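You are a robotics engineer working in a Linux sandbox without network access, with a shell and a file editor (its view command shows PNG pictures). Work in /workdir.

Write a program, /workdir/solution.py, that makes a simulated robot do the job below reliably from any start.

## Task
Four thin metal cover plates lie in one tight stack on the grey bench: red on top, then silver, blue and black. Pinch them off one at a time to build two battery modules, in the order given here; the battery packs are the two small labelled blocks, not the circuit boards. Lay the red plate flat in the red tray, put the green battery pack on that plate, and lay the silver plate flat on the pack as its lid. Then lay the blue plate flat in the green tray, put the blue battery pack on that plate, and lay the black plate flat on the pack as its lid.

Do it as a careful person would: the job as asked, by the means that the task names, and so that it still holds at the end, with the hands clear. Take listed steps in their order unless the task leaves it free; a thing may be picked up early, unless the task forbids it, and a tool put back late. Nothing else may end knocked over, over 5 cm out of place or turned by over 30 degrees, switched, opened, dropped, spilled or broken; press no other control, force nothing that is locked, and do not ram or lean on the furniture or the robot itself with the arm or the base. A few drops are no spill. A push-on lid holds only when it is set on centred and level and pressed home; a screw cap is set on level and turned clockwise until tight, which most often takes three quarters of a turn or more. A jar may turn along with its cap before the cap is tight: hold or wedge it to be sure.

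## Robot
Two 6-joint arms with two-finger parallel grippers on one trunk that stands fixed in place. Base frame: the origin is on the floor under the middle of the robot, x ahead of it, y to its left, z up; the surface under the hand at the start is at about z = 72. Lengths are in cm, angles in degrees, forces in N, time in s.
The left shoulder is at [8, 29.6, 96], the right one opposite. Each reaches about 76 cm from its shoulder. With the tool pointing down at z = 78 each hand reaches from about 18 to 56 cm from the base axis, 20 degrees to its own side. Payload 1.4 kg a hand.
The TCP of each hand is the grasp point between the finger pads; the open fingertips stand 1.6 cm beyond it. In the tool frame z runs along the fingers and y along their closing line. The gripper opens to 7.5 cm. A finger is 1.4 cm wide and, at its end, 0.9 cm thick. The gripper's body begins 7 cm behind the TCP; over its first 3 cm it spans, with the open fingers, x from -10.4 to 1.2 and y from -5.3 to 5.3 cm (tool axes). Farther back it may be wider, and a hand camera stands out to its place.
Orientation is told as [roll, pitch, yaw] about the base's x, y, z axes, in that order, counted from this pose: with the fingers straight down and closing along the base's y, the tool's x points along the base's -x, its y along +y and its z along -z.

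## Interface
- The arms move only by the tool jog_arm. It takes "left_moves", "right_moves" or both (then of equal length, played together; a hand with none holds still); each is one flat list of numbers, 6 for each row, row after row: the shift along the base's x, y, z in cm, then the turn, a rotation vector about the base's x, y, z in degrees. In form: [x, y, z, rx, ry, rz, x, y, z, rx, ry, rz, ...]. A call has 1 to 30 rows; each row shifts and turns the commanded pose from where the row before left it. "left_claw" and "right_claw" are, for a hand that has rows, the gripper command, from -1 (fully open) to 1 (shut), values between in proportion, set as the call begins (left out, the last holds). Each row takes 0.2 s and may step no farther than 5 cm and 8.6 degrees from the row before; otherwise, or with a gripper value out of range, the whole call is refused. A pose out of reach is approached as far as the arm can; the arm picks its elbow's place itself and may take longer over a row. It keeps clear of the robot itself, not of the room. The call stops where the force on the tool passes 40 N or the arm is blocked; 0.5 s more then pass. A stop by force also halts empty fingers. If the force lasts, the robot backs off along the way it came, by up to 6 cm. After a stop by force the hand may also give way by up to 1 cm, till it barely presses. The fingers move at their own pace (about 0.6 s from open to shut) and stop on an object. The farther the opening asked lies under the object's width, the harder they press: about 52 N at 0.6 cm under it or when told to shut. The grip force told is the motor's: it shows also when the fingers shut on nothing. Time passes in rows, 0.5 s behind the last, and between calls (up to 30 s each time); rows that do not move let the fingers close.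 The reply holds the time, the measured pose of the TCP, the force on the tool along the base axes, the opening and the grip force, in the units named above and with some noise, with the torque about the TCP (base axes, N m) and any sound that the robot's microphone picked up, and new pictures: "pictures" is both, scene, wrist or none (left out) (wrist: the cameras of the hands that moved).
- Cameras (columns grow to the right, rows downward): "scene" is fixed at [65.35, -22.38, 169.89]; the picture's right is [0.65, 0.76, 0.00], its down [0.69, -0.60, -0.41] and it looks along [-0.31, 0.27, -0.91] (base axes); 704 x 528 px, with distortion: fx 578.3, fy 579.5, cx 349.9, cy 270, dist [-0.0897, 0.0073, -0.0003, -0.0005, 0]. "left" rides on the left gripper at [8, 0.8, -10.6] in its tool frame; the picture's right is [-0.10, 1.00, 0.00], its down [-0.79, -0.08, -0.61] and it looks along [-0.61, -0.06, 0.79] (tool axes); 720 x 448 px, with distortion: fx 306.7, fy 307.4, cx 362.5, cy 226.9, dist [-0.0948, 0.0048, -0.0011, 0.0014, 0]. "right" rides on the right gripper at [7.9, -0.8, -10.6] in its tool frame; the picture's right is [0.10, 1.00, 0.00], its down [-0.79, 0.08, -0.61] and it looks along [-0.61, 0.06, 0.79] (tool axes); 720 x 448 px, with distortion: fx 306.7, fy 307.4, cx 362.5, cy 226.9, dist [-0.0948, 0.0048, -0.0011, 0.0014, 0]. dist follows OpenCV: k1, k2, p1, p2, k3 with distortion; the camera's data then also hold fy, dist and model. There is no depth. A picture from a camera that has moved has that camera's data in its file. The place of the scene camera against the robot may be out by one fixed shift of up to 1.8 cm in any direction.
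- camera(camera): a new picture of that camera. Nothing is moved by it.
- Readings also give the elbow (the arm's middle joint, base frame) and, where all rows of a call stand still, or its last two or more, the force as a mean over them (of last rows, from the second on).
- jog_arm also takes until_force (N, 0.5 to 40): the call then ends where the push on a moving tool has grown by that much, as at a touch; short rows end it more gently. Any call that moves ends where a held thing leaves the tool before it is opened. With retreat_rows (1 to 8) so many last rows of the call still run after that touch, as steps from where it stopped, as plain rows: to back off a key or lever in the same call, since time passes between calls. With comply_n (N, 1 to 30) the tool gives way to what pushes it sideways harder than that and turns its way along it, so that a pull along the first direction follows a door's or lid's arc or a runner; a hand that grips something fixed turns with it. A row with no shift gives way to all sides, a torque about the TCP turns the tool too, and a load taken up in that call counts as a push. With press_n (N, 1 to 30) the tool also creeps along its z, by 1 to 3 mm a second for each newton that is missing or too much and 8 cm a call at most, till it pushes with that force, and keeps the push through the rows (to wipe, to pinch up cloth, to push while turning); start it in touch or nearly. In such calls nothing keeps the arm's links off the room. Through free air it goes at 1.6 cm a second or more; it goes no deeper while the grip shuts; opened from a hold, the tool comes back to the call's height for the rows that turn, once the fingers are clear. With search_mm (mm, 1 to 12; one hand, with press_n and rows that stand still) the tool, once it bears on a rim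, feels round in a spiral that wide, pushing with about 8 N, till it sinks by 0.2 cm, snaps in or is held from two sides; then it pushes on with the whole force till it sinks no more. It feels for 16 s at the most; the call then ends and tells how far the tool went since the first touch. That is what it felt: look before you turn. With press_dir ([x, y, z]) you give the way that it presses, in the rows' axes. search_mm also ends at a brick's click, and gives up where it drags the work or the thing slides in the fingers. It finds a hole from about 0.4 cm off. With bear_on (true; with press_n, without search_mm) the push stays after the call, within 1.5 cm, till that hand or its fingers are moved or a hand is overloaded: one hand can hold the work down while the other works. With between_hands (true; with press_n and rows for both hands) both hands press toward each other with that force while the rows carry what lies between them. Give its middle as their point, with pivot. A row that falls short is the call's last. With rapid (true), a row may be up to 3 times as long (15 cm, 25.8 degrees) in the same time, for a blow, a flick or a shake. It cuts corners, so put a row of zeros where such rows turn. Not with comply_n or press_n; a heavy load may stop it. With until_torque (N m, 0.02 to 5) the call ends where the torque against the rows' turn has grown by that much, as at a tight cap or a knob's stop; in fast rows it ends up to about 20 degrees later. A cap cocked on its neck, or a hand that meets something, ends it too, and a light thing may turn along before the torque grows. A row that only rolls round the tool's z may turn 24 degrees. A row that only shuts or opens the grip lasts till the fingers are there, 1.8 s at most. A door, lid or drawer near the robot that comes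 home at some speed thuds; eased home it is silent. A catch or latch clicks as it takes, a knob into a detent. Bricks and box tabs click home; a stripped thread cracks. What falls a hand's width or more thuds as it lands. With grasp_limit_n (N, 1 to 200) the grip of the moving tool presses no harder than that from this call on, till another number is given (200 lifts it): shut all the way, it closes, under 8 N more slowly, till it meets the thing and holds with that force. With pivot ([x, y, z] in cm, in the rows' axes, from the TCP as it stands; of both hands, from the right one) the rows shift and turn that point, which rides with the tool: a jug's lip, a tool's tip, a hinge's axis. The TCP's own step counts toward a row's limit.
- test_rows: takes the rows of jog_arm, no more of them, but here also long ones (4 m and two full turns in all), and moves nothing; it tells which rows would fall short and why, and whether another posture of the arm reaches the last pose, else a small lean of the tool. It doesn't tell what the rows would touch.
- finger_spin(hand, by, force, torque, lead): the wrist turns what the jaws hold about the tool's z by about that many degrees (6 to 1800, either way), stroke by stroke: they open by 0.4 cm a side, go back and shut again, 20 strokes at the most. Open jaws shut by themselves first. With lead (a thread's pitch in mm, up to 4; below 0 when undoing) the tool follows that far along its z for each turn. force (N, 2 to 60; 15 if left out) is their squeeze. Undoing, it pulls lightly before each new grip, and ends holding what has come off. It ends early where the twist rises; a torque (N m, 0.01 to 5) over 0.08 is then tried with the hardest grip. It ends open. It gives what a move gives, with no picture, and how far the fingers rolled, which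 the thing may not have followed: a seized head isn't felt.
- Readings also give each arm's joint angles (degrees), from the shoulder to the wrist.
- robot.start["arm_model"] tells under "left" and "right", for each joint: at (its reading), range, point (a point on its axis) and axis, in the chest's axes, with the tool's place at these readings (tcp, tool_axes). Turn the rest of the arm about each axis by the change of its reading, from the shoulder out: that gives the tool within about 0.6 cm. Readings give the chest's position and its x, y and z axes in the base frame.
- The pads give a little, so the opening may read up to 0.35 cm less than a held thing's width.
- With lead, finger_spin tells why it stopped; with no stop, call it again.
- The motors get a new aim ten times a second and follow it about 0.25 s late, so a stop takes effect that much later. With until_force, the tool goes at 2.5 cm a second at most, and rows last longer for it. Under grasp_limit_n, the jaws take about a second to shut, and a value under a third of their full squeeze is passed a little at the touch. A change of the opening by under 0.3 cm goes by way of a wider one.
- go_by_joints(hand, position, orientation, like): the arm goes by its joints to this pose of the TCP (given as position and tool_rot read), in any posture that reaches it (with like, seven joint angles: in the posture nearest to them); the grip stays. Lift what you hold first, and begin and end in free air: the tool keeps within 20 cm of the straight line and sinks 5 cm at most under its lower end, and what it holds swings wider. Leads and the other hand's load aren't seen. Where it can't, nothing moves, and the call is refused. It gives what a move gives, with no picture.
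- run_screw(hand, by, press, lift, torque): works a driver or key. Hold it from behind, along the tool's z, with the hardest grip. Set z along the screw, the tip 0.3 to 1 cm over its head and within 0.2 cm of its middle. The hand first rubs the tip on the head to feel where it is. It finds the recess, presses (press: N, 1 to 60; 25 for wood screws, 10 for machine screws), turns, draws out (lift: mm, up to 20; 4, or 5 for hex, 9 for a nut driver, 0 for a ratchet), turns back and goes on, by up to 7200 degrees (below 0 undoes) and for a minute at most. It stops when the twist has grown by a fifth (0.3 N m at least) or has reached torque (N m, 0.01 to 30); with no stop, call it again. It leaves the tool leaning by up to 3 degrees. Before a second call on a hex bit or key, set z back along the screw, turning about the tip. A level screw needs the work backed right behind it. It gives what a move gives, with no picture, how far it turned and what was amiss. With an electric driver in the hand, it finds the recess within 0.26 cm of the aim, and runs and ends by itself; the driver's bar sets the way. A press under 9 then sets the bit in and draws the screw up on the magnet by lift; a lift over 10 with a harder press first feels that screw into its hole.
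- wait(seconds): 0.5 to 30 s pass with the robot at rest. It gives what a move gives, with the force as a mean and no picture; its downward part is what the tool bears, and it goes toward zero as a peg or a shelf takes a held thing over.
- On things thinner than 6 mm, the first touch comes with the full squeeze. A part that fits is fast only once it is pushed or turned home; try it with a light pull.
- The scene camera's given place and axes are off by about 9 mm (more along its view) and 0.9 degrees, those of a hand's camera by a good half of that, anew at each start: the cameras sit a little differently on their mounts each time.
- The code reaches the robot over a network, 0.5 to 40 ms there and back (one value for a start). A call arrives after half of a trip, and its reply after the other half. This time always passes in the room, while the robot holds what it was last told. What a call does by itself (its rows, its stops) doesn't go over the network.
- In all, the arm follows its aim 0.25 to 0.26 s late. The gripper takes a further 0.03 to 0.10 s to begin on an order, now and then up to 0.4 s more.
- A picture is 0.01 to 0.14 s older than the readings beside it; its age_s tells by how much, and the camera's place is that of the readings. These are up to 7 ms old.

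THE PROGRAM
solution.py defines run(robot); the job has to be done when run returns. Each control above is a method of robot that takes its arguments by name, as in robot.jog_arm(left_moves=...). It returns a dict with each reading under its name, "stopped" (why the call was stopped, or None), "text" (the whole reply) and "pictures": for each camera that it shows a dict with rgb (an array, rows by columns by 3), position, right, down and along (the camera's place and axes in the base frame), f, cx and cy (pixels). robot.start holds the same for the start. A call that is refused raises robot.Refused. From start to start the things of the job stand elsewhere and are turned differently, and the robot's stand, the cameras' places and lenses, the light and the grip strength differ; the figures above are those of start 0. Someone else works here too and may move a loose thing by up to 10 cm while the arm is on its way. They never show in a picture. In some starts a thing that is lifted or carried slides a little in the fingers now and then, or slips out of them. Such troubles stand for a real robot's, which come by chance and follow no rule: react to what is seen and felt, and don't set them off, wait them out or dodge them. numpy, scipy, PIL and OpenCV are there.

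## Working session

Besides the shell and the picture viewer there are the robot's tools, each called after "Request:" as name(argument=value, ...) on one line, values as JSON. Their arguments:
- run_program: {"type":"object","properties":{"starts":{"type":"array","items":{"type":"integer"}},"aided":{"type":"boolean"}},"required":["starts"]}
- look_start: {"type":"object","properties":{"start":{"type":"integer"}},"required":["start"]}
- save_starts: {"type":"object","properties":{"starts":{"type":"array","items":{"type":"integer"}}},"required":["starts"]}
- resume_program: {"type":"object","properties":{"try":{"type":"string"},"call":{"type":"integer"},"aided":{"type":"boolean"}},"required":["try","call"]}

Start 0 reads:
time_s: 0.0
left_position: [37.39, 22.29, 94.66]
left_tool_rot: [0.2, -0.7, 0.0]
left_contact_force: [0.0, 0.0, 0.1]
left_wrist_torque: [-0.01, 0.0, -0.01]
left_opening: 7.53
left_grasp_force: 0.1
left_joint angles: [12.3, 20.4, 0.0, 87.9, 71.1, 90.3, 12.3]
left_elbow: [17.13, 27.73, 120.75]
right_position: [34.0, -51.3, 90.37]
right_tool_rot: [-0.8, -0.1, -0.2]
right_contact_force: [-1.0, -0.2, 0.2]
right_wrist_torque: [-0.02, -0.03, -0.01]
right_opening: 7.48
right_grasp_force: 0.0
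right_joint angles: [-33.1, 26.7, 0.0, 88.8, 63.9, 90.7, -32.9]
right_elbow: [17.48, -37.68, 119.42]
chest position: [0.01, -0.0, 96.0]
chest axes: [[1.0, -0.0002, 0.0], [0.0002, 1.0, 0.0], [0.0, 0.0, 1.0]]
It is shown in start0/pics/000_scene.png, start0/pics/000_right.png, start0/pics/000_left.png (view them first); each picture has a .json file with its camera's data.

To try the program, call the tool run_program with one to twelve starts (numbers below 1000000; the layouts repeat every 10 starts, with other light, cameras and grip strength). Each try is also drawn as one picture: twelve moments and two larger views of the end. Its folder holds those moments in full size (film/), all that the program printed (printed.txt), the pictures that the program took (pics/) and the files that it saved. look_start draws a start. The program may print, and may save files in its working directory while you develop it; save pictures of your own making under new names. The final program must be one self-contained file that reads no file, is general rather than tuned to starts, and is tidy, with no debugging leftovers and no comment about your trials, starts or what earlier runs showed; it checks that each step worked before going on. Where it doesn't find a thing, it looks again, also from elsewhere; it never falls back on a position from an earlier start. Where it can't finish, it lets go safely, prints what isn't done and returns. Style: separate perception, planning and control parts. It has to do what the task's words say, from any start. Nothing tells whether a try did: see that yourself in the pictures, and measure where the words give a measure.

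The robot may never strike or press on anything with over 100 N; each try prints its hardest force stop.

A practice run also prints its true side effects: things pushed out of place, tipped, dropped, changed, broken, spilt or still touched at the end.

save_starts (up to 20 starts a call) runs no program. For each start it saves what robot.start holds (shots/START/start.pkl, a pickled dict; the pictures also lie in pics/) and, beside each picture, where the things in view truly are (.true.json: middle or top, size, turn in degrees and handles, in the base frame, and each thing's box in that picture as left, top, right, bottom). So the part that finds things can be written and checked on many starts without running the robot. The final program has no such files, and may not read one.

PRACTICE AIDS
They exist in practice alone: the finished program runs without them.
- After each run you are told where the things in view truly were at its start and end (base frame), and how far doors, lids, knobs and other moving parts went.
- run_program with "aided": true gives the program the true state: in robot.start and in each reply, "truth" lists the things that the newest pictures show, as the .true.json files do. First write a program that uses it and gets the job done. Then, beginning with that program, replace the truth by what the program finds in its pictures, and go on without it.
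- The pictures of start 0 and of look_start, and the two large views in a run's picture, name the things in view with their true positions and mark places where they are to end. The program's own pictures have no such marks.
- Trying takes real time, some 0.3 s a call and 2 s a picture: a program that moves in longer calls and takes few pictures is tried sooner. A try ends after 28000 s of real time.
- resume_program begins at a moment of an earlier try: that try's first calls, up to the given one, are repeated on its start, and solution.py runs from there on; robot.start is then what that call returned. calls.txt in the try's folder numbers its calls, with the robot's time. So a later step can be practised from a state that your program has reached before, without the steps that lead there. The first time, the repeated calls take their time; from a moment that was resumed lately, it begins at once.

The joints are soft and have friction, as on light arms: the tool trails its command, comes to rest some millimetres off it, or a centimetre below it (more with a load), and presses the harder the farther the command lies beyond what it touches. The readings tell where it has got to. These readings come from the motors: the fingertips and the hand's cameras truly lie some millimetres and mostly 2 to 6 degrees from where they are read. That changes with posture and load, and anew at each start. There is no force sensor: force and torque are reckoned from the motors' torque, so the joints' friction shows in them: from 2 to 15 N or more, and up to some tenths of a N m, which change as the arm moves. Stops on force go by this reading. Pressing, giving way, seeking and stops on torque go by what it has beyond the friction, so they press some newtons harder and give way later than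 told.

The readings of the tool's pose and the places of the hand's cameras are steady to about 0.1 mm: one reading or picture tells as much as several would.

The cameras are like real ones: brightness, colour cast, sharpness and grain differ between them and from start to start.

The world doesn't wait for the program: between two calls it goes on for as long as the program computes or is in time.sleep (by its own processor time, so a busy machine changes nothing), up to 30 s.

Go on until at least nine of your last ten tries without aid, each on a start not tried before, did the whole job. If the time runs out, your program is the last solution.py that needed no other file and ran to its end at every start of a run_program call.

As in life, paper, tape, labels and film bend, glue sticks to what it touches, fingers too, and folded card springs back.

```bash
cd /workdir; ls -laR . | head -50; cat start0/pics/*.json; nproc; free -g; python3 -c "import cv2, scipy, numpy, sys; print(cv2.__version__, scipy.__version__, numpy.__version__, sys.version)"; pip list 2>/dev/null
```

```text
.:
total 16
drwxr-xr-x  4 agent agent 4096 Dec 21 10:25 .
drwxr-xr-x 22 root  root  4096 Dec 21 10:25 ..
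drwxr-xr-x  2 agent agent 4096 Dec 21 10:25 pics
drwxr-xr-x  3 agent agent 4096 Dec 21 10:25 start0

./pics:
total 8
drwxr-xr-x 2 agent agent 4096 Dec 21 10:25 .
drwxr-xr-x 4 agent agent 4096 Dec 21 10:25 ..

./start0:
total 12
drwxr-xr-x 3 agent agent 4096 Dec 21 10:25 .
drwxr-xr-x 4 agent agent 4096 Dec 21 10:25 ..
drwxr-xr-x 2 agent agent 4096 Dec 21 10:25 pics

./start0/pics:
total 1276
drwxr-xr-x 2 agent agent   4096 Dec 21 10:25 .
drwxr-xr-x 3 agent agent   4096 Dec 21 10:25 ..
-rw-r--r-- 1 agent agent    274 Jan  1  1970 000_left.json
-rw-r--r-- 1 agent agent 403011 Jan  1  1970 000_left.png
-rw-r--r-- 1 agent agent    275 Jan  1  1970 000_right.json
-rw-r--r-- 1 agent agent 386480 Jan  1  1970 000_right.png
-rw-r--r-- 1 agent agent    274 Jan  1  1970 000_scene.json
-rw-r--r-- 1 agent agent 488188 Jan  1  1970 000_scene.png
{"position": [29.3, 23.04, 105.15], "right": [0.0982, 0.9951, 0.0041], "down": [0.7798, -0.0796, 0.6209], "along": [0.6182, -0.0578, -0.7838], "f": 306.7, "cx": 362.5, "cy": 226.9, "fy": 307.4, "dist": [-0.0948, 0.0048, -0.0011, 0.0014, 0], "model": "radial", "age_s": 0.03}{"position": [26.1, -51.9, 101.07], "right": [-0.0934, 0.9956, -0.0146], "down": [0.7867, 0.0828, 0.6118], "along": [0.6103, 0.0457, -0.7909], "f": 306.7, "cx": 362.5, "cy": 226.9, "fy": 307.4, "dist": [-0.0948, 0.0048, -0.0011, 0.0014, 0], "model": "radial", "age_s": 0.021}{"position": [65.35, -22.38, 169.89], "right": [0.6533, 0.7571, 0.0], "down": [0.6903, -0.5957, -0.4107], "along": [-0.311, 0.2683, -0.9118], "f": 578.3, "cx": 349.9, "cy": 270.0, "fy": 579.5, "dist": [-0.0897, 0.0073, -0.0003, -0.0005, 0], "model": "radial", "age_s": 0.09}2
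               total        used        free      shared  buff/cache   available
Mem:               3           0           3           0           0           3
Swap:              0           0           0
4.12.0 1.16.1 2.3.5 3.13.15 (main, Aug  5 2026, 12:25:43) [GCC 15.3.0]
```

View /workdir/start0/pics/000_scene.png

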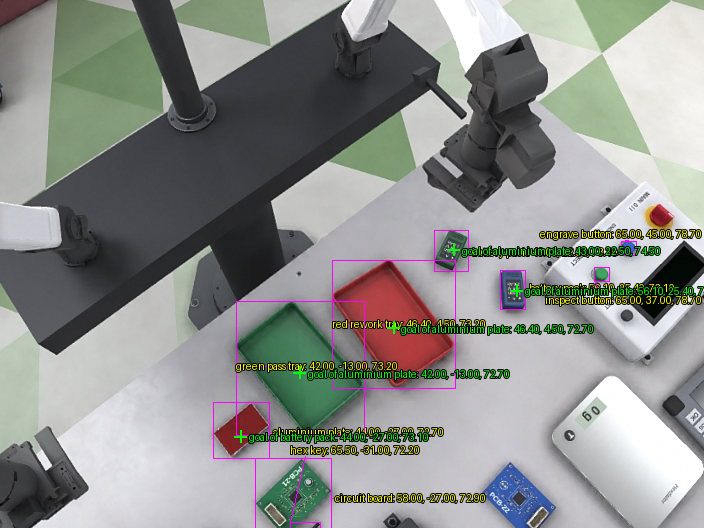

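View /workdir/start0/pics/000_left.png

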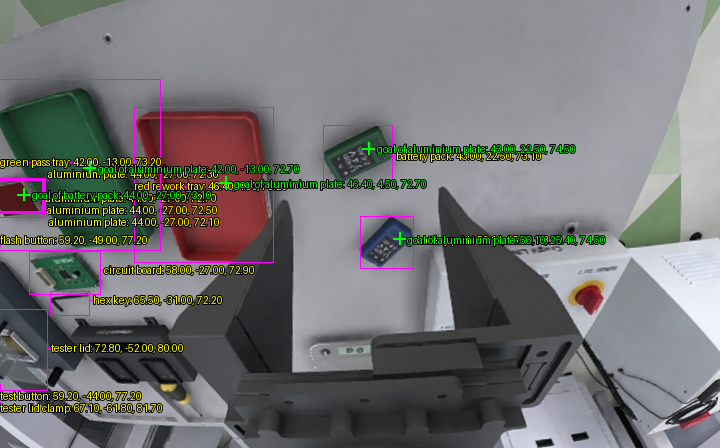

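View /workdir/start0/pics/000_right.png

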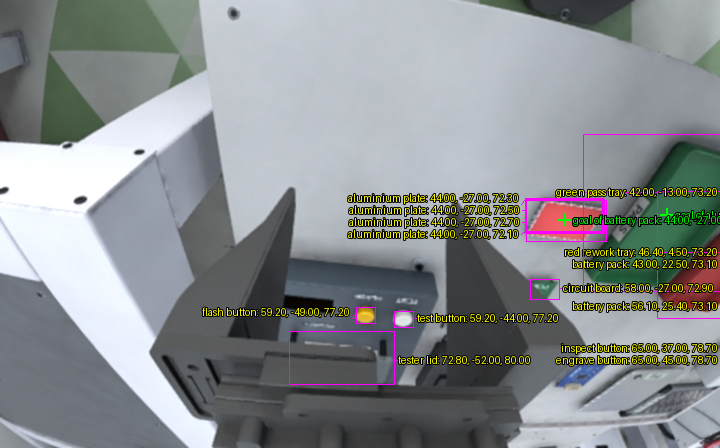

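Request:
save_starts(starts=[0,1,2,3,4,5,6,7,8,9,10,11,12,13,14,15,16,17,18,19])

```text
shots/0: start.pkl, pics/000_scene.true.json, pics/000_right.true.json, pics/000_left.true.json
shots/1: start.pkl, pics/000_scene.true.json, pics/000_right.true.json, pics/000_left.true.json
shots/2: start.pkl, pics/000_scene.true.json, pics/000_right.true.json, pics/000_left.true.json
shots/3: start.pkl, pics/000_scene.true.json, pics/000_right.true.json, pics/000_left.true.json
shots/4: start.pkl, pics/000_scene.true.json, pics/000_right.true.json, pics/000_left.true.json
shots/5: start.pkl, pics/000_scene.true.json, pics/000_right.true.json, pics/000_left.true.json
shots/6: start.pkl, pics/000_scene.true.json, pics/000_right.true.json, pics/000_left.true.json
shots/7: start.pkl, pics/000_scene.true.json, pics/000_right.true.json, pics/000_left.true.json
shots/8: start.pkl, pics/000_scene.true.json, pics/000_right.true.json, pics/000_left.true.json
shots/9: start.pkl, pics/000_scene.true.json, pics/000_right.true.json, pics/000_left.true.json
shots/10: start.pkl, pics/000_scene.true.json, pics/000_right.true.json, pics/000_left.true.json
shots/11: start.pkl, pics/000_scene.true.json, pics/000_right.true.json, pics/000_left.true.json
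shots/12: start.pkl, pics/000_scene.true.json, pics/000_right.true.json, pics/000_left.true.json
shots/13: start.pkl, pics/000_scene.true.json, pics/000_right.true.json, pics/000_left.true.json
shots/14: start.pkl, pics/000_scene.true.json, pics/000_right.true.json, pics/000_left.true.json
shots/15: start.pkl, pics/000_scene.true.json, pics/000_right.true.json, pics/000_left.true.json
shots/16: start.pkl, pics/000_scene.true.json, pics/000_right.true.json, pics/000_left.true.json
shots/17: start.pkl, pics/000_scene.true.json, pics/000_right.true.json, pics/000_left.true.json
shots/18: start.pkl, pics/000_scene.true.json, pics/000_right.true.json, pics/000_left.true.json
shots/19: start.pkl, pics/000_scene.true.json, pics/000_right.true.json, pics/000_left.true.json
```

```bash
cd /workdir; ls shots/0 shots/0/pics; cat shots/0/pics/000_scene.true.json; echo; cat shots/0/pics/000_right.true.json; echo; python3 -c "
import pickle
s=pickle.load(open('shots/0/start.pkl','rb'))
for k,v in s.items():
    if k=='pictures':
        for c,p in v.items(): print(c,{a:(b if a!='rgb' else b.shape) for a,b in p.items()})
    else: print(k,repr(v))
"
```

```text
shots/0:
pics
start.pkl

shots/0/pics:
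000_left.json
000_left.png
000_left.true.json
000_right.json
000_right.png
000_right.true.json
000_scene.json
000_scene.png
000_scene.true.json
{"time_s": 0.0, "things": [{"name": "aluminium plate", "centre": [44.0, -27.0, 72.7], "size": [8.0, 5.0, 0.2], "yaw": -90.0, "tilt": 0, "foot_top_z": [72.6, 72.8], "box": [213, 402, 269, 458]}, {"name": "red rework tray", "centre": [46.4, 4.5, 73.2], "size": [20.0, 13.0, 2.5], "yaw": 173.0, "tilt": 0, "foot_top_z": [72.0, 74.5], "box": [332, 260, 455, 388]}, {"name": "battery pack", "centre": [43.0, 22.5, 73.1], "size": [3.8, 7.0, 2.2], "yaw": -158.0, "tilt": 0, "foot_top_z": [72.0, 74.2], "box": [434, 230, 468, 271]}, {"name": "aluminium plate", "centre": [44.0, -27.0, 72.5], "size": [8.0, 5.0, 0.2], "yaw": -90.0, "tilt": 0, "foot_top_z": [72.4, 72.6]}, {"name": "aluminium plate", "centre": [44.0, -27.0, 72.3], "size": [8.0, 5.0, 0.2], "yaw": -90.0, "tilt": 0, "foot_top_z": [72.2, 72.4]}, {"name": "green pass tray", "centre": [42.0, -13.0, 73.2], "size": [20.0, 13.0, 2.5], "yaw": 0.0, "tilt": 0, "foot_top_z": [72.0, 74.5], "box": [236, 301, 364, 435]}, {"name": "battery pack", "centre": [56.1, 25.4, 73.1], "size": [3.8, 7.0, 2.2], "yaw": -132.0, "tilt": 0, "foot_top_z": [72.0, 74.2], "box": [500, 270, 525, 309]}, {"name": "aluminium plate", "centre": [44.0, -27.0, 72.1], "size": [8.0, 5.0, 0.2], "yaw": -90.0, "tilt": 0, "foot_top_z": [72.0, 72.2]}, {"name": "flash button", "centre": [59.2, -49.0, 77.2], "handles": [[59.2, -49.0, 77.7]], "moves": "slides", "axis": [0.0, 0.0, -1.0], "now": -0.0, "shut_open": [0.0, 0.4]}, {"name": "test button", "centre": [59.2, -44.0, 77.2], "handles": [[59.2, -44.0, 77.7]], "moves": "slides", "axis": [0.0, 0.0, -1.0], "now": -0.0, "shut_open": [0.0, 0.4]}, {"name": "inspect button", "centre": [65.0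, 37.0, 78.7], "handles": [[65.0, 37.0, 79.2]], "moves": "slides", "axis": [0.0, 0.0, -1.0], "now": -0.0, "shut_open": [0.0, 0.4], "box": [594, 267, 609, 281]}, {"name": "tester lid clamp", "centre": [67.1, -61.8, 81.7], "handles": [[67.5, -61.8, 82.3]], "moves": "turns", "axis": [0.0, 0.0, 1.0], "pivot": [67.5, -61.8, 80.3], "now": 90.0, "shut_open": [0.0, 90.0]}, {"name": "circuit board", "centre": [58.0, -27.0, 72.9], "size": [10.0, 7.0, 1.9], "yaw": -86.0, "tilt": 0, "foot_top_z": [72.0, 73.8], "box": [255, 458, 331, 538]}, {"name": "engrave button", "centre": [65.0, 45.0, 78.7], "handles": [[65.0, 45.0, 79.2]], "moves": "slides", "axis": [0.0, 0.0, -1.0], "now": -0.0, "shut_open": [0.0, 0.4], "box": [621, 241, 636, 255]}, {"name": "tester lid", "centre": [72.8, -52.0, 80.0], "handles": [[66.5, -52.0, 83.3]], "moves": "turns", "axis": [0.0, 1.0, 0.0], "pivot": [81.0, -52.0, 79.9], "now": -0.0, "shut_open": [0.0, 100.0]}, {"name": "hex key", "centre": [65.5, -31.0, 72.2], "size": [9.5, 3.6, 0.5], "yaw": -85.0, "tilt": 0, "foot_top_z": [72.0, 72.5], "handles": [[63.9, -30.2, 72.2]], "box": [290, 522, 320, 552]}]}
{"time_s": 0.0, "things": [{"name": "aluminium plate", "centre": [44.0, -27.0, 72.7], "size": [8.0, 5.0, 0.2], "yaw": -90.0, "tilt": 0, "foot_top_z": [72.6, 72.8], "box": [526, 200, 606, 241]}, {"name": "red rework tray", "centre": [46.4, 4.5, 73.2], "size": [20.0, 13.0, 2.5], "yaw": 173.0, "tilt": 0, "foot_top_z": [72.0, 74.5], "box": [657, 191, 795, 318]}, {"name": "battery pack", "centre": [43.0, 22.5, 73.1], "size": [3.8, 7.0, 2.2], "yaw": -158.0, "tilt": 0, "foot_top_z": [72.0, 74.2], "box": [776, 240, 795, 269]}, {"name": "aluminium plate", "centre": [44.0, -27.0, 72.5], "size": [8.0, 5.0, 0.2], "yaw": -90.0, "tilt": 0, "foot_top_z": [72.4, 72.6], "box":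 [526, 199, 604, 233]}, {"name": "aluminium plate", "centre": [44.0, -27.0, 72.3], "size": [8.0, 5.0, 0.2], "yaw": -90.0, "tilt": 0, "foot_top_z": [72.2, 72.4], "box": [525, 199, 602, 232]}, {"name": "green pass tray", "centre": [42.0, -13.0, 73.2], "size": [20.0, 13.0, 2.5], "yaw": 0.0, "tilt": 0, "foot_top_z": [72.0, 74.5], "box": [583, 134, 759, 291]}, {"name": "battery pack", "centre": [56.1, 25.4, 73.1], "size": [3.8, 7.0, 2.2], "yaw": -132.0, "tilt": 0, "foot_top_z": [72.0, 74.2], "box": [736, 287, 774, 322]}, {"name": "aluminium plate", "centre": [44.0, -27.0, 72.1], "size": [8.0, 5.0, 0.2], "yaw": -90.0, "tilt": 0, "foot_top_z": [72.0, 72.2], "box": [525, 198, 603, 231]}, {"name": "flash button", "centre": [59.2, -49.0, 77.2], "handles": [[59.2, -49.0, 77.7]], "moves": "slides", "axis": [0.0, 0.0, -1.0], "now": -0.0, "shut_open": [0.0, 0.4], "box": [356, 307, 375, 323]}, {"name": "test button", "centre": [59.2, -44.0, 77.2], "handles": [[59.2, -44.0, 77.7]], "moves": "slides", "axis": [0.0, 0.0, -1.0], "now": -0.0, "shut_open": [0.0, 0.4], "box": [394, 311, 413, 327]}, {"name": "inspect button", "centre": [65.0, 37.0, 78.7], "handles": [[65.0, 37.0, 79.2]], "moves": "slides", "axis": [0.0, 0.0, -1.0], "now": -0.0, "shut_open": [0.0, 0.4], "box": [760, 345, 772, 357]}, {"name": "tester lid clamp", "centre": [67.1, -61.8, 81.7], "handles": [[67.5, -61.8, 82.3]], "moves": "turns", "axis": [0.0, 0.0, 1.0], "pivot": [67.5, -61.8, 80.3], "now": 90.0, "shut_open": [0.0, 90.0]}, {"name": "circuit board", "centre": [58.0, -27.0, 72.9], "size": [10.0, 7.0, 1.9], "yaw": -86.0, "tilt": 0, "foot_top_z": [72.0, 73.8], "box": [530, 279, 559, 299]}, {"name": "engrave button", "centre": [65.0, 45.0, 78.7], "handles": [[65.0, 45.0, 79.2]], "moves": "slides", "axis": [0.0, 0.0, -1.0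], "now": -0.0, "shut_open": [0.0, 0.4], "box": [774, 343, 784, 354]}, {"name": "tester lid", "centre": [72.8, -52.0, 80.0], "handles": [[66.5, -52.0, 83.3]], "moves": "turns", "axis": [0.0, 1.0, 0.0], "pivot": [81.0, -52.0, 79.9], "now": -0.0, "shut_open": [0.0, 100.0], "box": [289, 331, 394, 384]}, {"name": "hex key", "centre": [65.5, -31.0, 72.2], "size": [9.5, 3.6, 0.5], "yaw": -85.0, "tilt": 0, "foot_top_z": [72.0, 72.5], "handles": [[63.9, -30.2, 72.2]]}]}
stopped None
text 'time_s: 0.0\nleft_position: [37.39, 22.29, 94.66]\nleft_tool_rot: [0.2, -0.7, 0.0]\nleft_contact_force: [0.0, 0.0, 0.1]\nleft_wrist_torque: [-0.01, 0.0, -0.01]\nleft_opening: 7.53\nleft_grasp_force: 0.1\nleft_joint angles: [12.3, 20.4, 0.0, 87.9, 71.1, 90.3, 12.3]\nleft_elbow: [17.13, 27.73, 120.75]\nright_position: [34.0, -51.3, 90.37]\nright_tool_rot: [-0.8, -0.1, -0.2]\nright_contact_force: [-1.0, -0.2, 0.2]\nright_wrist_torque: [-0.02, -0.03, -0.01]\nright_opening: 7.48\nright_grasp_force: 0.0\nright_joint angles: [-33.1, 26.7, 0.0, 88.8, 63.9, 90.7, -32.9]\nright_elbow: [17.48, -37.68, 119.42]\nchest position: [0.01, -0.0, 96.0]\nchest axes: [[1.0, -0.0002, 0.0], [0.0002, 1.0, 0.0], [0.0, 0.0, 1.0]]'
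time_s 0.0
left_position [37.39, 22.29, 94.66]
left_tool_rot [0.2, -0.7, 0.0]
left_contact_force [0.0, 0.0, 0.1]
left_wrist_torque [-0.01, 0.0, -0.01]
left_opening 7.53
left_grasp_force 0.1
left_joint angles [12.3, 20.4, 0.0, 87.9, 71.1, 90.3, 12.3]
left_elbow [17.13, 27.73, 120.75]
right_position [34.0, -51.3, 90.37]
right_tool_rot [-0.8, -0.1, -0.2]
right_contact_force [-1.0, -0.2, 0.2]
right_wrist_torque [-0.02, -0.03, -0.01]
right_opening 7.48
right_grasp_force 0.0
right_joint angles [-33.1, 26.7, 0.0, 88.8, 63.9, 90.7, -32.9]
right_elbow [17.48, -37.68, 119.42]
chest position [0.01, -0.0, 96.0]
chest axes [[1.0, -0.0002, 0.0], [0.0002, 1.0, 0.0], [0.0, 0.0, 1.0]]
scene {'position': array([ 65.35, -22.38, 169.89]), 'right': array([0.6533, 0.7571, 0.    ]), 'down': array([ 0.6903, -0.5957, -0.4107]), 'along': array([-0.311 ,  0.2683, -0.9118]), 'f': 578.3, 'cx': 349.9, 'cy': 270.0, 'fy': 579.5, 'dist': array([-0.0897,  0.0073, -0.0003, -0.0005,  0.    ]), 'model': 'radial', 'age_s': 0.09, 'rgb': (528, 704, 3)}
right {'position': array([ 26.1 , -51.9 , 101.07]), 'right': array([-0.0934,  0.9956, -0.0146]), 'down': array([0.7867, 0.0828, 0.6118]), 'along': array([ 0.6103,  0.0457, -0.7909]), 'f': 306.7, 'cx': 362.5, 'cy': 226.9, 'fy': 307.4, 'dist': array([-0.0948,  0.0048, -0.0011,  0.0014,  0.    ]), 'model': 'radial', 'age_s': 0.021, 'rgb': (448, 720, 3)}
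left {'position': array([ 29.3 ,  23.04, 105.15]), 'right': array([0.0982, 0.9951, 0.0041]), 'down': array([ 0.7798, -0.0796,  0.6209]), 'along': array([ 0.6182, -0.0578, -0.7838]), 'f': 306.7, 'cx': 362.5, 'cy': 226.9, 'fy': 307.4, 'dist': array([-0.0948,  0.0048, -0.0011,  0.0014,  0.    ]), 'model': 'radial', 'age_s': 0.03, 'rgb': (448, 720, 3)}
arm_model {'left': {'at': [12.29, 20.41, 0.0, 87.86, 71.07, 90.31, 12.28], 'range': [[-148.0, 173.0], [-88.0, 118.0], [0.0, 0.0], [2.0, 175.0], [-88.0, 88.0], [2.0, 178.0], [-118.0, 118.0]], 'point': [[6.0, 30.0, -4.09], [7.95, 29.57, 0.0], [7.95, 29.57, 0.0], [16.95, 27.61, 24.74], [41.52, 22.26, 22.76], [45.46, 21.41, 15.4], [41.65, 22.26, 11.83]], 'axis': [[0.0, 0.0, -1.0], [0.2128, 0.9771, 0.0], [0.0, 0.0, 0.0], [0.2128, 0.9771, 0.0], [0.2128, 0.9771, 0.0], [0.977, -0.2128, 0.0114], [-0.0123, -0.0029, 0.9999]], 'slides': [False, False, False, False, False, False, False], 'tcp': [37.41, 22.29, -1.33], 'tool_axes': [[-0.9999, 0.0001, -0.0123], [0.0, 1.0, 0.0029], [0.0123, 0.0029, -0.9999]]}, 'right': {'at': [-33.06, 26.71, 0.0, 88.85, 63.92, 90.66, -32.88], 'range': [[-148.0, 173.0], [-88.0, 118.0], [0.0, 0.0], [2.0, 175.0], [-88.0, 88.0], [2.0, 178.0], [-118.0, 118.0]], 'point': [[6.0, -30.0, -4.09], [7.68, -31.09, 0.0], [7.68, -31.09, 0.0], [17.62, -37.56, 23.58], [38.32, -51.03, 18.43], [41.68, -53.23, 11.06], [38.38, -51.12, 7.5]], 'axis': [[0.0, 0.0, 1.0], [0.5455, 0.8381, 0.0], [0.0, 0.0, 0.0], [0.5455, 0.8381, 0.0], [0.5455, 0.8381, 0.0], [-0.8381, 0.5455, -0.0092], [0.0014, -0.0146, -0.9999]], 'slides': [False, False, False, False, False, False, False], 'tcp': [34.0, -51.3, -5.61], 'tool_axes': [[-1.0, 0.0031, -0.0015], [0.0032, 0.9999, -0.0146], [0.0014, -0.0146, -0.9999]]}}
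```

```bash
cd /workdir; python3 -c "
import json,pickle,numpy as np,cv2
for s in range(20):
    t=json.load(open(f'shots/{s}/pics/000_scene.true.json'))['things']
    st=pickle.load(open(f'shots/{s}/start.pkl','rb'))
    print('---',s,st['left_position'],st['right_position'],st['chest position'],st['pictures']['scene']['position'],st['pictures']['scene']['along'], st['pictures']['scene']['f'], st['pictures']['left']['f'])
    seen=set()
    for x in t:
        if 'size' in x:
            print('  ',x['name'],x['centre'],x['size'],x['yaw'])
ims=[pickle.load(open(f'shots/{s}/start.pkl','rb'))['pictures']['scene']['rgb'] for s in range(20)]
for k in range(0,20,4):
    m=np.vstack([np.hstack(ims[k:k+2]),np.hstack(ims[k+2:k+4])])
    cv2.imwrite(f'pics/m{k}.png',m[:,:,::-1])
"
```

```text
--- 0 [37.39, 22.29, 94.66] [34.0, -51.3, 90.37] [0.01, -0.0, 96.0] [ 65.35 -22.38 169.89] [-0.311   0.2683 -0.9118] 578.3 306.7
   aluminium plate [44.0, -27.0, 72.7] [8.0, 5.0, 0.2] -90.0
   red rework tray [46.4, 4.5, 73.2] [20.0, 13.0, 2.5] 173.0
   battery pack [43.0, 22.5, 73.1] [3.8, 7.0, 2.2] -158.0
   aluminium plate [44.0, -27.0, 72.5] [8.0, 5.0, 0.2] -90.0
   aluminium plate [44.0, -27.0, 72.3] [8.0, 5.0, 0.2] -90.0
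   green pass tray [42.0, -13.0, 73.2] [20.0, 13.0, 2.5] 0.0
   battery pack [56.1, 25.4, 73.1] [3.8, 7.0, 2.2] -132.0
   aluminium plate [44.0, -27.0, 72.1] [8.0, 5.0, 0.2] -90.0
   circuit board [58.0, -27.0, 72.9] [10.0, 7.0, 1.9] -86.0
   hex key [65.5, -31.0, 72.2] [9.5, 3.6, 0.5] -85.0
--- 1 [30.61, 13.5, 100.35] [35.7, -16.88, 94.87] [-0.01, 0.0, 96.0] [ 60.11  -6.18 160.59] [-0.3641  0.089  -0.9271] 591.3 306.7
   aluminium plate [44.0, -27.0, 72.7] [8.0, 5.0, 0.2] -90.0
   red rework tray [33.6, 4.8, 73.2] [20.0, 13.0, 2.5] -2.0
   battery pack [47.9, 22.4, 73.1] [3.8, 7.0, 2.2] 20.0
   aluminium plate [44.0, -27.0, 72.5] [8.0, 5.0, 0.2] -90.0
   aluminium plate [44.0, -27.0, 72.3] [8.0, 5.0, 0.2] -90.0
   green pass tray [42.0, -13.0, 73.2] [20.0, 13.0, 2.5] 0.0
   battery pack [53.3, 5.0, 73.1] [3.8, 7.0, 2.2] 2.0
   aluminium plate [44.0, -27.0, 72.1] [8.0, 5.0, 0.2] -90.0
   circuit board [58.0, -27.0, 72.9] [10.0, 7.0, 1.9] -86.0
   hex key [65.5, -31.0, 72.2] [9.5, 3.6, 0.5] -85.0
--- 2 [35.37, 17.43, 94.19] [32.41, -7.4, 93.98] [-0.01, -0.0, 96.0] [ 60.28  -7.84 204.65] [-0.1872  0.0822 -0.9789] 656.0 306.7
   aluminium plate [49.0, -27.0, 72.7] [8.0, 5.0, 0.2] -90.0
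   red rework tray [42.8, 13.1, 73.2] [20.0, 13.0, 2.5] 45.0
   battery pack [42.9, 29.4, 73.1] [3.8, 7.0, 2.2] 86.0
   aluminium plate [49.0, -27.0, 72.5] [8.0, 5.0, 0.2] -90.0
   aluminium plate [49.0, -27.0, 72.3] [8.0, 5.0, 0.2] -90.0
   green pass tray [47.0, -13.0, 73.2] [20.0, 13.0, 2.5] 0.0
   battery pack [65.0, 20.9, 73.1] [3.8, 7.0, 2.2] -110.0
   aluminium plate [49.0, -27.0, 72.1] [8.0, 5.0, 0.2] -90.0
   circuit board [63.0, -27.0, 72.9] [10.0, 7.0, 1.9] -86.0
--- 3 [31.78, 23.78, 94.75] [26.82, -5.31, 99.76] [-0.01, -0.01, 96.02] [ 51.7   31.96 164.26] [-0.2112 -0.3084 -0.9275] 656.0 306.7
   aluminium plate [44.0, -22.0, 72.7] [8.0, 5.0, 0.2] -90.0
   red rework tray [32.7, 10.6, 73.2] [20.0, 13.0, 2.5] 174.0
   battery pack [29.0, 31.6, 73.1] [3.8, 7.0, 2.2] 121.0
   aluminium plate [44.0, -22.0, 72.5] [8.0, 5.0, 0.2] -90.0
   aluminium plate [44.0, -22.0, 72.3] [8.0, 5.0, 0.2] -90.0
   green pass tray [41.4, -6.1, 73.2] [20.0, 13.0, 2.5] -178.0
   battery pack [57.9, 16.7, 73.1] [3.8, 7.0, 2.2] -116.0
   aluminium plate [44.0, -22.0, 72.1] [8.0, 5.0, 0.2] -90.0
--- 4 [34.59, 19.27, 95.79] [34.43, -50.27, 94.11] [0.0, -0.01, 96.02] [ 44.79 -29.69 172.81] [-0.1296  0.3403 -0.9314] 498.2 306.7
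   aluminium plate [44.0, -27.0, 72.7] [8.0, 5.0, 0.2] -90.0
   red rework tray [36.7, 6.7, 73.2] [20.0, 13.0, 2.5] 98.0
   battery pack [45.4, 34.8, 73.1] [3.8, 7.0, 2.2] -132.0
   aluminium plate [44.0, -27.0, 72.5] [8.0, 5.0, 0.2] -90.0
   aluminium plate [44.0, -27.0, 72.3] [8.0, 5.0, 0.2] -90.0
   green pass tray [42.0, -13.0, 73.2] [20.0, 13.0, 2.5] 0.0
   battery pack [52.5, 16.1, 73.1] [3.8, 7.0, 2.2] 24.0
   aluminium plate [44.0, -27.0, 72.1] [8.0, 5.0, 0.2] -90.0
   circuit board [58.0, -27.0, 72.9] [10.0, 7.0, 1.9] -86.0
   hex key [65.5, -31.0, 72.2] [9.5, 3.6, 0.5] -85.0
--- 5 [35.32, 17.83, 90.17] [26.92, -45.85, 96.88] [-0.01, -0.02, 96.01] [ 29.95 -19.61 171.94] [-0.0207  0.2544 -0.9669] 506.1 306.7
   aluminium plate [44.0, -27.0, 72.7] [8.0, 5.0, 0.2] -90.0
   red rework tray [36.2, 2.9, 73.2] [20.0, 13.0, 2.5] 1.0
   battery pack [33.4, 20.8, 73.1] [3.8, 7.0, 2.2] 143.0
   aluminium plate [44.0, -27.0, 72.5] [8.0, 5.0, 0.2] -90.0
   aluminium plate [44.0, -27.0, 72.3] [8.0, 5.0, 0.2] -90.0
   green pass tray [42.0, -13.0, 73.2] [20.0, 13.0, 2.5] 0.0
   battery pack [50.4, 22.6, 73.1] [3.8, 7.0, 2.2] -68.0
   aluminium plate [44.0, -27.0, 72.1] [8.0, 5.0, 0.2] -90.0
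   circuit board [58.0, -27.0, 72.9] [10.0, 7.0, 1.9] -86.0
--- 6 [34.6, 19.32, 97.43] [27.05, -45.07, 101.44] [0.0, -0.01, 96.0] [ 24.43  -6.05 176.92] [ 0.101  -0.0094 -0.9948] 540.8 306.7
   aluminium plate [44.0, -27.0, 72.7] [8.0, 5.0, 0.2] -90.0
   red rework tray [43.3, 8.1, 73.2] [20.0, 13.0, 2.5] 19.0
   battery pack [33.9, 29.2, 73.1] [3.8, 7.0, 2.2] 44.0
   aluminium plate [44.0, -27.0, 72.5] [8.0, 5.0, 0.2] -90.0
   aluminium plate [44.0, -27.0, 72.3] [8.0, 5.0, 0.2] -90.0
   green pass tray [47.2, -12.3, 73.2] [20.0, 13.0, 2.5] -4.0
   battery pack [60.3, 13.8, 73.1] [3.8, 7.0, 2.2] -31.0
   aluminium plate [44.0, -27.0, 72.1] [8.0, 5.0, 0.2] -90.0
--- 7 [29.14, 16.09, 98.34] [36.75, -14.44, 90.19] [0.0, 0.01, 95.97] [ 80.15   3.17 147.71] [-0.5922 -0.0098 -0.8057] 642.5 306.7
   aluminium plate [44.0, -22.0, 72.7] [8.0, 5.0, 0.2] -90.0
   red rework tray [42.0, 7.0, 73.2] [20.0, 13.0, 2.5] 0.0
   battery pack [34.2, 20.5, 73.1] [3.8, 7.0, 2.2] 45.0
   aluminium plate [44.0, -22.0, 72.5] [8.0, 5.0, 0.2] -90.0
   aluminium plate [44.0, -22.0, 72.3] [8.0, 5.0, 0.2] -90.0
   green pass tray [42.0, -8.0, 73.2] [20.0, 13.0, 2.5] 0.0
   battery pack [50.3, 25.2, 73.1] [3.8, 7.0, 2.2] -169.0
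   aluminium plate [44.0, -22.0, 72.1] [8.0, 5.0, 0.2] -90.0
   circuit board [58.0, -22.0, 72.9] [10.0, 7.0, 1.9] -86.0
   hex key [65.5, -26.0, 72.2] [9.5, 3.6, 0.5] -85.0
--- 8 [34.52, 19.25, 94.69] [28.77, -42.64, 100.86] [0.01, -0.01, 96.0] [ 35.82 -47.2  201.49] [-0.0273  0.3948 -0.9184] 656.0 306.7
   aluminium plate [44.0, -22.0, 72.7] [8.0, 5.0, 0.2] -90.0
   red rework tray [36.1, 9.8, 73.2] [20.0, 13.0, 2.5] -171.0
   battery pack [31.6, 26.1, 73.1] [3.8, 7.0, 2.2] 63.0
   aluminium plate [44.0, -22.0, 72.5] [8.0, 5.0, 0.2] -90.0
   aluminium plate [44.0, -22.0, 72.3] [8.0, 5.0, 0.2] -90.0
   green pass tray [46.3, -7.8, 73.2] [20.0, 13.0, 2.5] 174.0
   battery pack [53.2, 30.1, 73.1] [3.8, 7.0, 2.2] -35.0
   aluminium plate [44.0, -22.0, 72.1] [8.0, 5.0, 0.2] -90.0
   circuit board [58.0, -22.0, 72.9] [10.0, 7.0, 1.9] -86.0
--- 9 [29.73, 15.34, 98.34] [35.21, -17.68, 95.49] [-0.0, 0.01, 96.01] [ 65.85  -7.66 198.27] [-0.2747  0.0629 -0.9595] 656.0 306.7
   aluminium plate [44.0, -27.0, 72.7] [8.0, 5.0, 0.2] -90.0
   red rework tray [35.9, 5.1, 73.2] [20.0, 13.0, 2.5] -179.0
   battery pack [39.3, 19.9, 73.1] [3.8, 7.0, 2.2] 152.0
   aluminium plate [44.0, -27.0, 72.5] [8.0, 5.0, 0.2] -90.0
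   aluminium plate [44.0, -27.0, 72.3] [8.0, 5.0, 0.2] -90.0
   green pass tray [36.6, -12.0, 73.2] [20.0, 13.0, 2.5] 15.0
   battery pack [62.1, 17.0, 73.1] [3.8, 7.0, 2.2] 180.0
   aluminium plate [44.0, -27.0, 72.1] [8.0, 5.0, 0.2] -90.0
   circuit board [58.0, -27.0, 72.9] [10.0, 7.0, 1.9] -86.0
   hex key [65.5, -31.0, 72.2] [9.5, 3.6, 0.5] -85.0
--- 10 [30.51, 13.82, 95.83] [31.7, -9.99, 94.2] [0.01, 0.0, 95.99] [ 56.88   7.17 163.24] [-0.2324 -0.0858 -0.9688] 564.6 306.7
   aluminium plate [44.0, -27.0, 72.7] [8.0, 5.0, 0.2] -90.0
   red rework tray [46.4, 4.5, 73.2] [20.0, 13.0, 2.5] 173.0
   battery pack [43.0, 22.5, 73.1] [3.8, 7.0, 2.2] -158.0
   aluminium plate [44.0, -27.0, 72.5] [8.0, 5.0, 0.2] -90.0
   aluminium plate [44.0, -27.0, 72.3] [8.0, 5.0, 0.2] -90.0
   green pass tray [42.0, -13.0, 73.2] [20.0, 13.0, 2.5] 0.0
   battery pack [56.1, 25.4, 73.1] [3.8, 7.0, 2.2] -132.0
   aluminium plate [44.0, -27.0, 72.1] [8.0, 5.0, 0.2] -90.0
   circuit board [58.0, -27.0, 72.9] [10.0, 7.0, 1.9] -86.0
--- 11 [37.93, 11.16, 90.26] [35.52, -17.26, 94.78] [-0.01, -0.0, 96.0] [ 61.33   4.25 196.86] [-0.2565 -0.0498 -0.9653] 656.0 306.7
   aluminium plate [44.0, -27.0, 72.7] [8.0, 5.0, 0.2] -90.0
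   red rework tray [33.6, 4.8, 73.2] [20.0, 13.0, 2.5] -2.0
   battery pack [47.9, 22.4, 73.1] [3.8, 7.0, 2.2] 20.0
   aluminium plate [44.0, -27.0, 72.5] [8.0, 5.0, 0.2] -90.0
   aluminium plate [44.0, -27.0, 72.3] [8.0, 5.0, 0.2] -90.0
   green pass tray [42.0, -13.0, 73.2] [20.0, 13.0, 2.5] 0.0
   battery pack [53.3, 5.0, 73.1] [3.8, 7.0, 2.2] 2.0
   aluminium plate [44.0, -27.0, 72.1] [8.0, 5.0, 0.2] -90.0
   circuit board [58.0, -27.0, 72.9] [10.0, 7.0, 1.9] -86.0
   hex key [65.5, -31.0, 72.2] [9.5, 3.6, 0.5] -85.0
--- 12 [28.94, 16.86, 101.5] [34.85, -50.03, 93.1] [-0.01, -0.01, 95.98] [ 48.84 -32.38 175.33] [-0.0644  0.3529 -0.9334] 542.1 306.7
   aluminium plate [49.0, -27.0, 72.7] [8.0, 5.0, 0.2] -90.0
   red rework tray [42.8, 13.1, 73.2] [20.0, 13.0, 2.5] 45.0
   battery pack [42.9, 29.4, 73.1] [3.8, 7.0, 2.2] 86.0
   aluminium plate [49.0, -27.0, 72.5] [8.0, 5.0, 0.2] -90.0
   aluminium plate [49.0, -27.0, 72.3] [8.0, 5.0, 0.2] -90.0
   green pass tray [47.0, -13.0, 73.2] [20.0, 13.0, 2.5] 0.0
   battery pack [65.0, 20.9, 73.1] [3.8, 7.0, 2.2] -110.0
   aluminium plate [49.0, -27.0, 72.1] [8.0, 5.0, 0.2] -90.0
   circuit board [63.0, -27.0, 72.9] [10.0, 7.0, 1.9] -86.0
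   hex key [70.5, -31.0, 72.2] [9.5, 3.6, 0.5] -85.0
--- 13 [41.05, 27.38, 92.84] [32.77, -5.64, 90.18] [0.0, 0.0, 96.01] [ 47.82 -15.92 167.27] [-0.1817  0.2745 -0.9443] 469.9 306.7
   aluminium plate [44.0, -22.0, 72.7] [8.0, 5.0, 0.2] -90.0
   red rework tray [32.7, 10.6, 73.2] [20.0, 13.0, 2.5] 174.0
   battery pack [29.0, 31.6, 73.1] [3.8, 7.0, 2.2] 121.0
   aluminium plate [44.0, -22.0, 72.5] [8.0, 5.0, 0.2] -90.0
   aluminium plate [44.0, -22.0, 72.3] [8.0, 5.0, 0.2] -90.0
   green pass tray [41.4, -6.1, 73.2] [20.0, 13.0, 2.5] -178.0
   battery pack [57.9, 16.7, 73.1] [3.8, 7.0, 2.2] -116.0
   aluminium plate [44.0, -22.0, 72.1] [8.0, 5.0, 0.2] -90.0
   circuit board [58.0, -22.0, 72.9] [10.0, 7.0, 1.9] -86.0
   hex key [65.5, -26.0, 72.2] [9.5, 3.6, 0.5] -85.0
--- 14 [35.51, 17.45, 96.33] [32.47, -8.25, 92.6] [0.0, -0.01, 95.99] [ 79.59  12.15 195.66] [-0.3834 -0.0691 -0.921 ] 656.0 306.7
   aluminium plate [44.0, -27.0, 72.7] [8.0, 5.0, 0.2] -90.0
   red rework tray [36.7, 6.7, 73.2] [20.0, 13.0, 2.5] 98.0
   battery pack [45.4, 34.8, 73.1] [3.8, 7.0, 2.2] -132.0
   aluminium plate [44.0, -27.0, 72.5] [8.0, 5.0, 0.2] -90.0
   aluminium plate [44.0, -27.0, 72.3] [8.0, 5.0, 0.2] -90.0
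   green pass tray [42.0, -13.0, 73.2] [20.0, 13.0, 2.5] 0.0
   battery pack [52.5, 16.1, 73.1] [3.8, 7.0, 2.2] 24.0
   aluminium plate [44.0, -27.0, 72.1] [8.0, 5.0, 0.2] -90.0
   circuit board [58.0, -27.0, 72.9] [10.0, 7.0, 1.9] -86.0
   hex key [65.5, -31.0, 72.2] [9.5, 3.6, 0.5] -85.0
--- 15 [40.24, 20.69, 92.45] [33.69, -51.97, 89.78] [-0.0, -0.0, 96.01] [ 29.94 -35.03 172.16] [-0.0053  0.3584 -0.9336] 589.8 306.7
   aluminium plate [44.0, -27.0, 72.7] [8.0, 5.0, 0.2] -90.0
   red rework tray [36.2, 2.9, 73.2] [20.0, 13.0, 2.5] 1.0
   battery pack [33.4, 20.8, 73.1] [3.8, 7.0, 2.2] 143.0
   aluminium plate [44.0, -27.0, 72.5] [8.0, 5.0, 0.2] -90.0
   aluminium plate [44.0, -27.0, 72.3] [8.0, 5.0, 0.2] -90.0
   green pass tray [42.0, -13.0, 73.2] [20.0, 13.0, 2.5] 0.0
   battery pack [50.4, 22.6, 73.1] [3.8, 7.0, 2.2] -68.0
   aluminium plate [44.0, -27.0, 72.1] [8.0, 5.0, 0.2] -90.0
   circuit board [58.0, -27.0, 72.9] [10.0, 7.0, 1.9] -86.0
--- 16 [38.25, 23.22, 93.25] [27.25, -45.33, 96.19] [0.01, -0.0, 96.0] [ 22.33  -3.9  176.69] [ 0.1629 -0.0377 -0.9859] 566.9 306.7
   aluminium plate [44.0, -27.0, 72.7] [8.0, 5.0, 0.2] -90.0
   red rework tray [43.3, 8.1, 73.2] [20.0, 13.0, 2.5] 19.0
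   battery pack [33.9, 29.2, 73.1] [3.8, 7.0, 2.2] 43.0
   aluminium plate [44.0, -27.0, 72.5] [8.0, 5.0, 0.2] -90.0
   aluminium plate [44.0, -27.0, 72.3] [8.0, 5.0, 0.2] -90.0
   green pass tray [47.2, -12.3, 73.2] [20.0, 13.0, 2.5] -4.0
   battery pack [60.3, 13.8, 73.1] [3.8, 7.0, 2.2] -31.0
   aluminium plate [44.0, -27.0, 72.1] [8.0, 5.0, 0.2] -90.0
   circuit board [58.0, -27.0, 72.9] [10.0, 7.0, 1.9] -86.0
--- 17 [35.27, 17.71, 90.54] [32.53, -7.27, 92.5] [0.01, 0.01, 96.01] [ 46.27  -6.13 163.46] [-0.1309  0.168  -0.9771] 501.8 306.7
   aluminium plate [44.0, -22.0, 72.7] [8.0, 5.0, 0.2] -90.0
   red rework tray [42.0, 7.0, 73.2] [20.0, 13.0, 2.5] 0.0
   battery pack [34.2, 20.5, 73.1] [3.8, 7.0, 2.2] 45.0
   aluminium plate [44.0, -22.0, 72.5] [8.0, 5.0, 0.2] -90.0
   aluminium plate [44.0, -22.0, 72.3] [8.0, 5.0, 0.2] -90.0
   green pass tray [42.0, -8.0, 73.2] [20.0, 13.0, 2.5] 0.0
   battery pack [50.3, 25.2, 73.1] [3.8, 7.0, 2.2] -169.0
   aluminium plate [44.0, -22.0, 72.1] [8.0, 5.0, 0.2] -90.0
   circuit board [58.0, -22.0, 72.9] [10.0, 7.0, 1.9] -86.0
   hex key [65.5, -26.0, 72.2] [9.5, 3.6, 0.5] -85.0
--- 18 [28.32, 17.92, 101.52] [28.77, -42.81, 95.77] [0.0, 0.01, 95.98] [ 46.92 -14.51 172.54] [-0.1399  0.2341 -0.9621] 520.0 306.7
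   aluminium plate [44.0, -22.0, 72.7] [8.0, 5.0, 0.2] -90.0
   red rework tray [36.1, 9.8, 73.2] [20.0, 13.0, 2.5] -171.0
   battery pack [31.6, 26.1, 73.1] [3.8, 7.0, 2.2] 63.0
   aluminium plate [44.0, -22.0, 72.5] [8.0, 5.0, 0.2] -90.0
   aluminium plate [44.0, -22.0, 72.3] [8.0, 5.0, 0.2] -90.0
   green pass tray [46.3, -7.8, 73.2] [20.0, 13.0, 2.5] 174.0
   battery pack [53.2, 30.1, 73.1] [3.8, 7.0, 2.2] -35.0
   aluminium plate [44.0, -22.0, 72.1] [8.0, 5.0, 0.2] -90.0
   circuit board [58.0, -22.0, 72.9] [10.0, 7.0, 1.9] -86.0
--- 19 [30.71, 13.17, 99.48] [36.82, -14.02, 90.19] [-0.0, 0.0, 96.01] [ 62.13  -3.02 162.98] [-0.3161 -0.0085 -0.9487] 556.9 306.7
   aluminium plate [44.0, -27.0, 72.7] [8.0, 5.0, 0.2] -90.0
   red rework tray [35.9, 5.1, 73.2] [20.0, 13.0, 2.5] -179.0
   battery pack [39.3, 19.9, 73.1] [3.8, 7.0, 2.2] 152.0
   aluminium plate [44.0, -27.0, 72.5] [8.0, 5.0, 0.2] -90.0
   aluminium plate [44.0, -27.0, 72.3] [8.0, 5.0, 0.2] -90.0
   green pass tray [36.6, -12.0, 73.2] [20.0, 13.0, 2.5] 15.0
   battery pack [62.1, 17.0, 73.1] [3.8, 7.0, 2.2] 180.0
   aluminium plate [44.0, -27.0, 72.1] [8.0, 5.0, 0.2] -90.0
   circuit board [58.0, -27.0, 72.9] [10.0, 7.0, 1.9] -86.0
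   hex key [65.5, -31.0, 72.2] [9.5, 3.6, 0.5] -85.0
```

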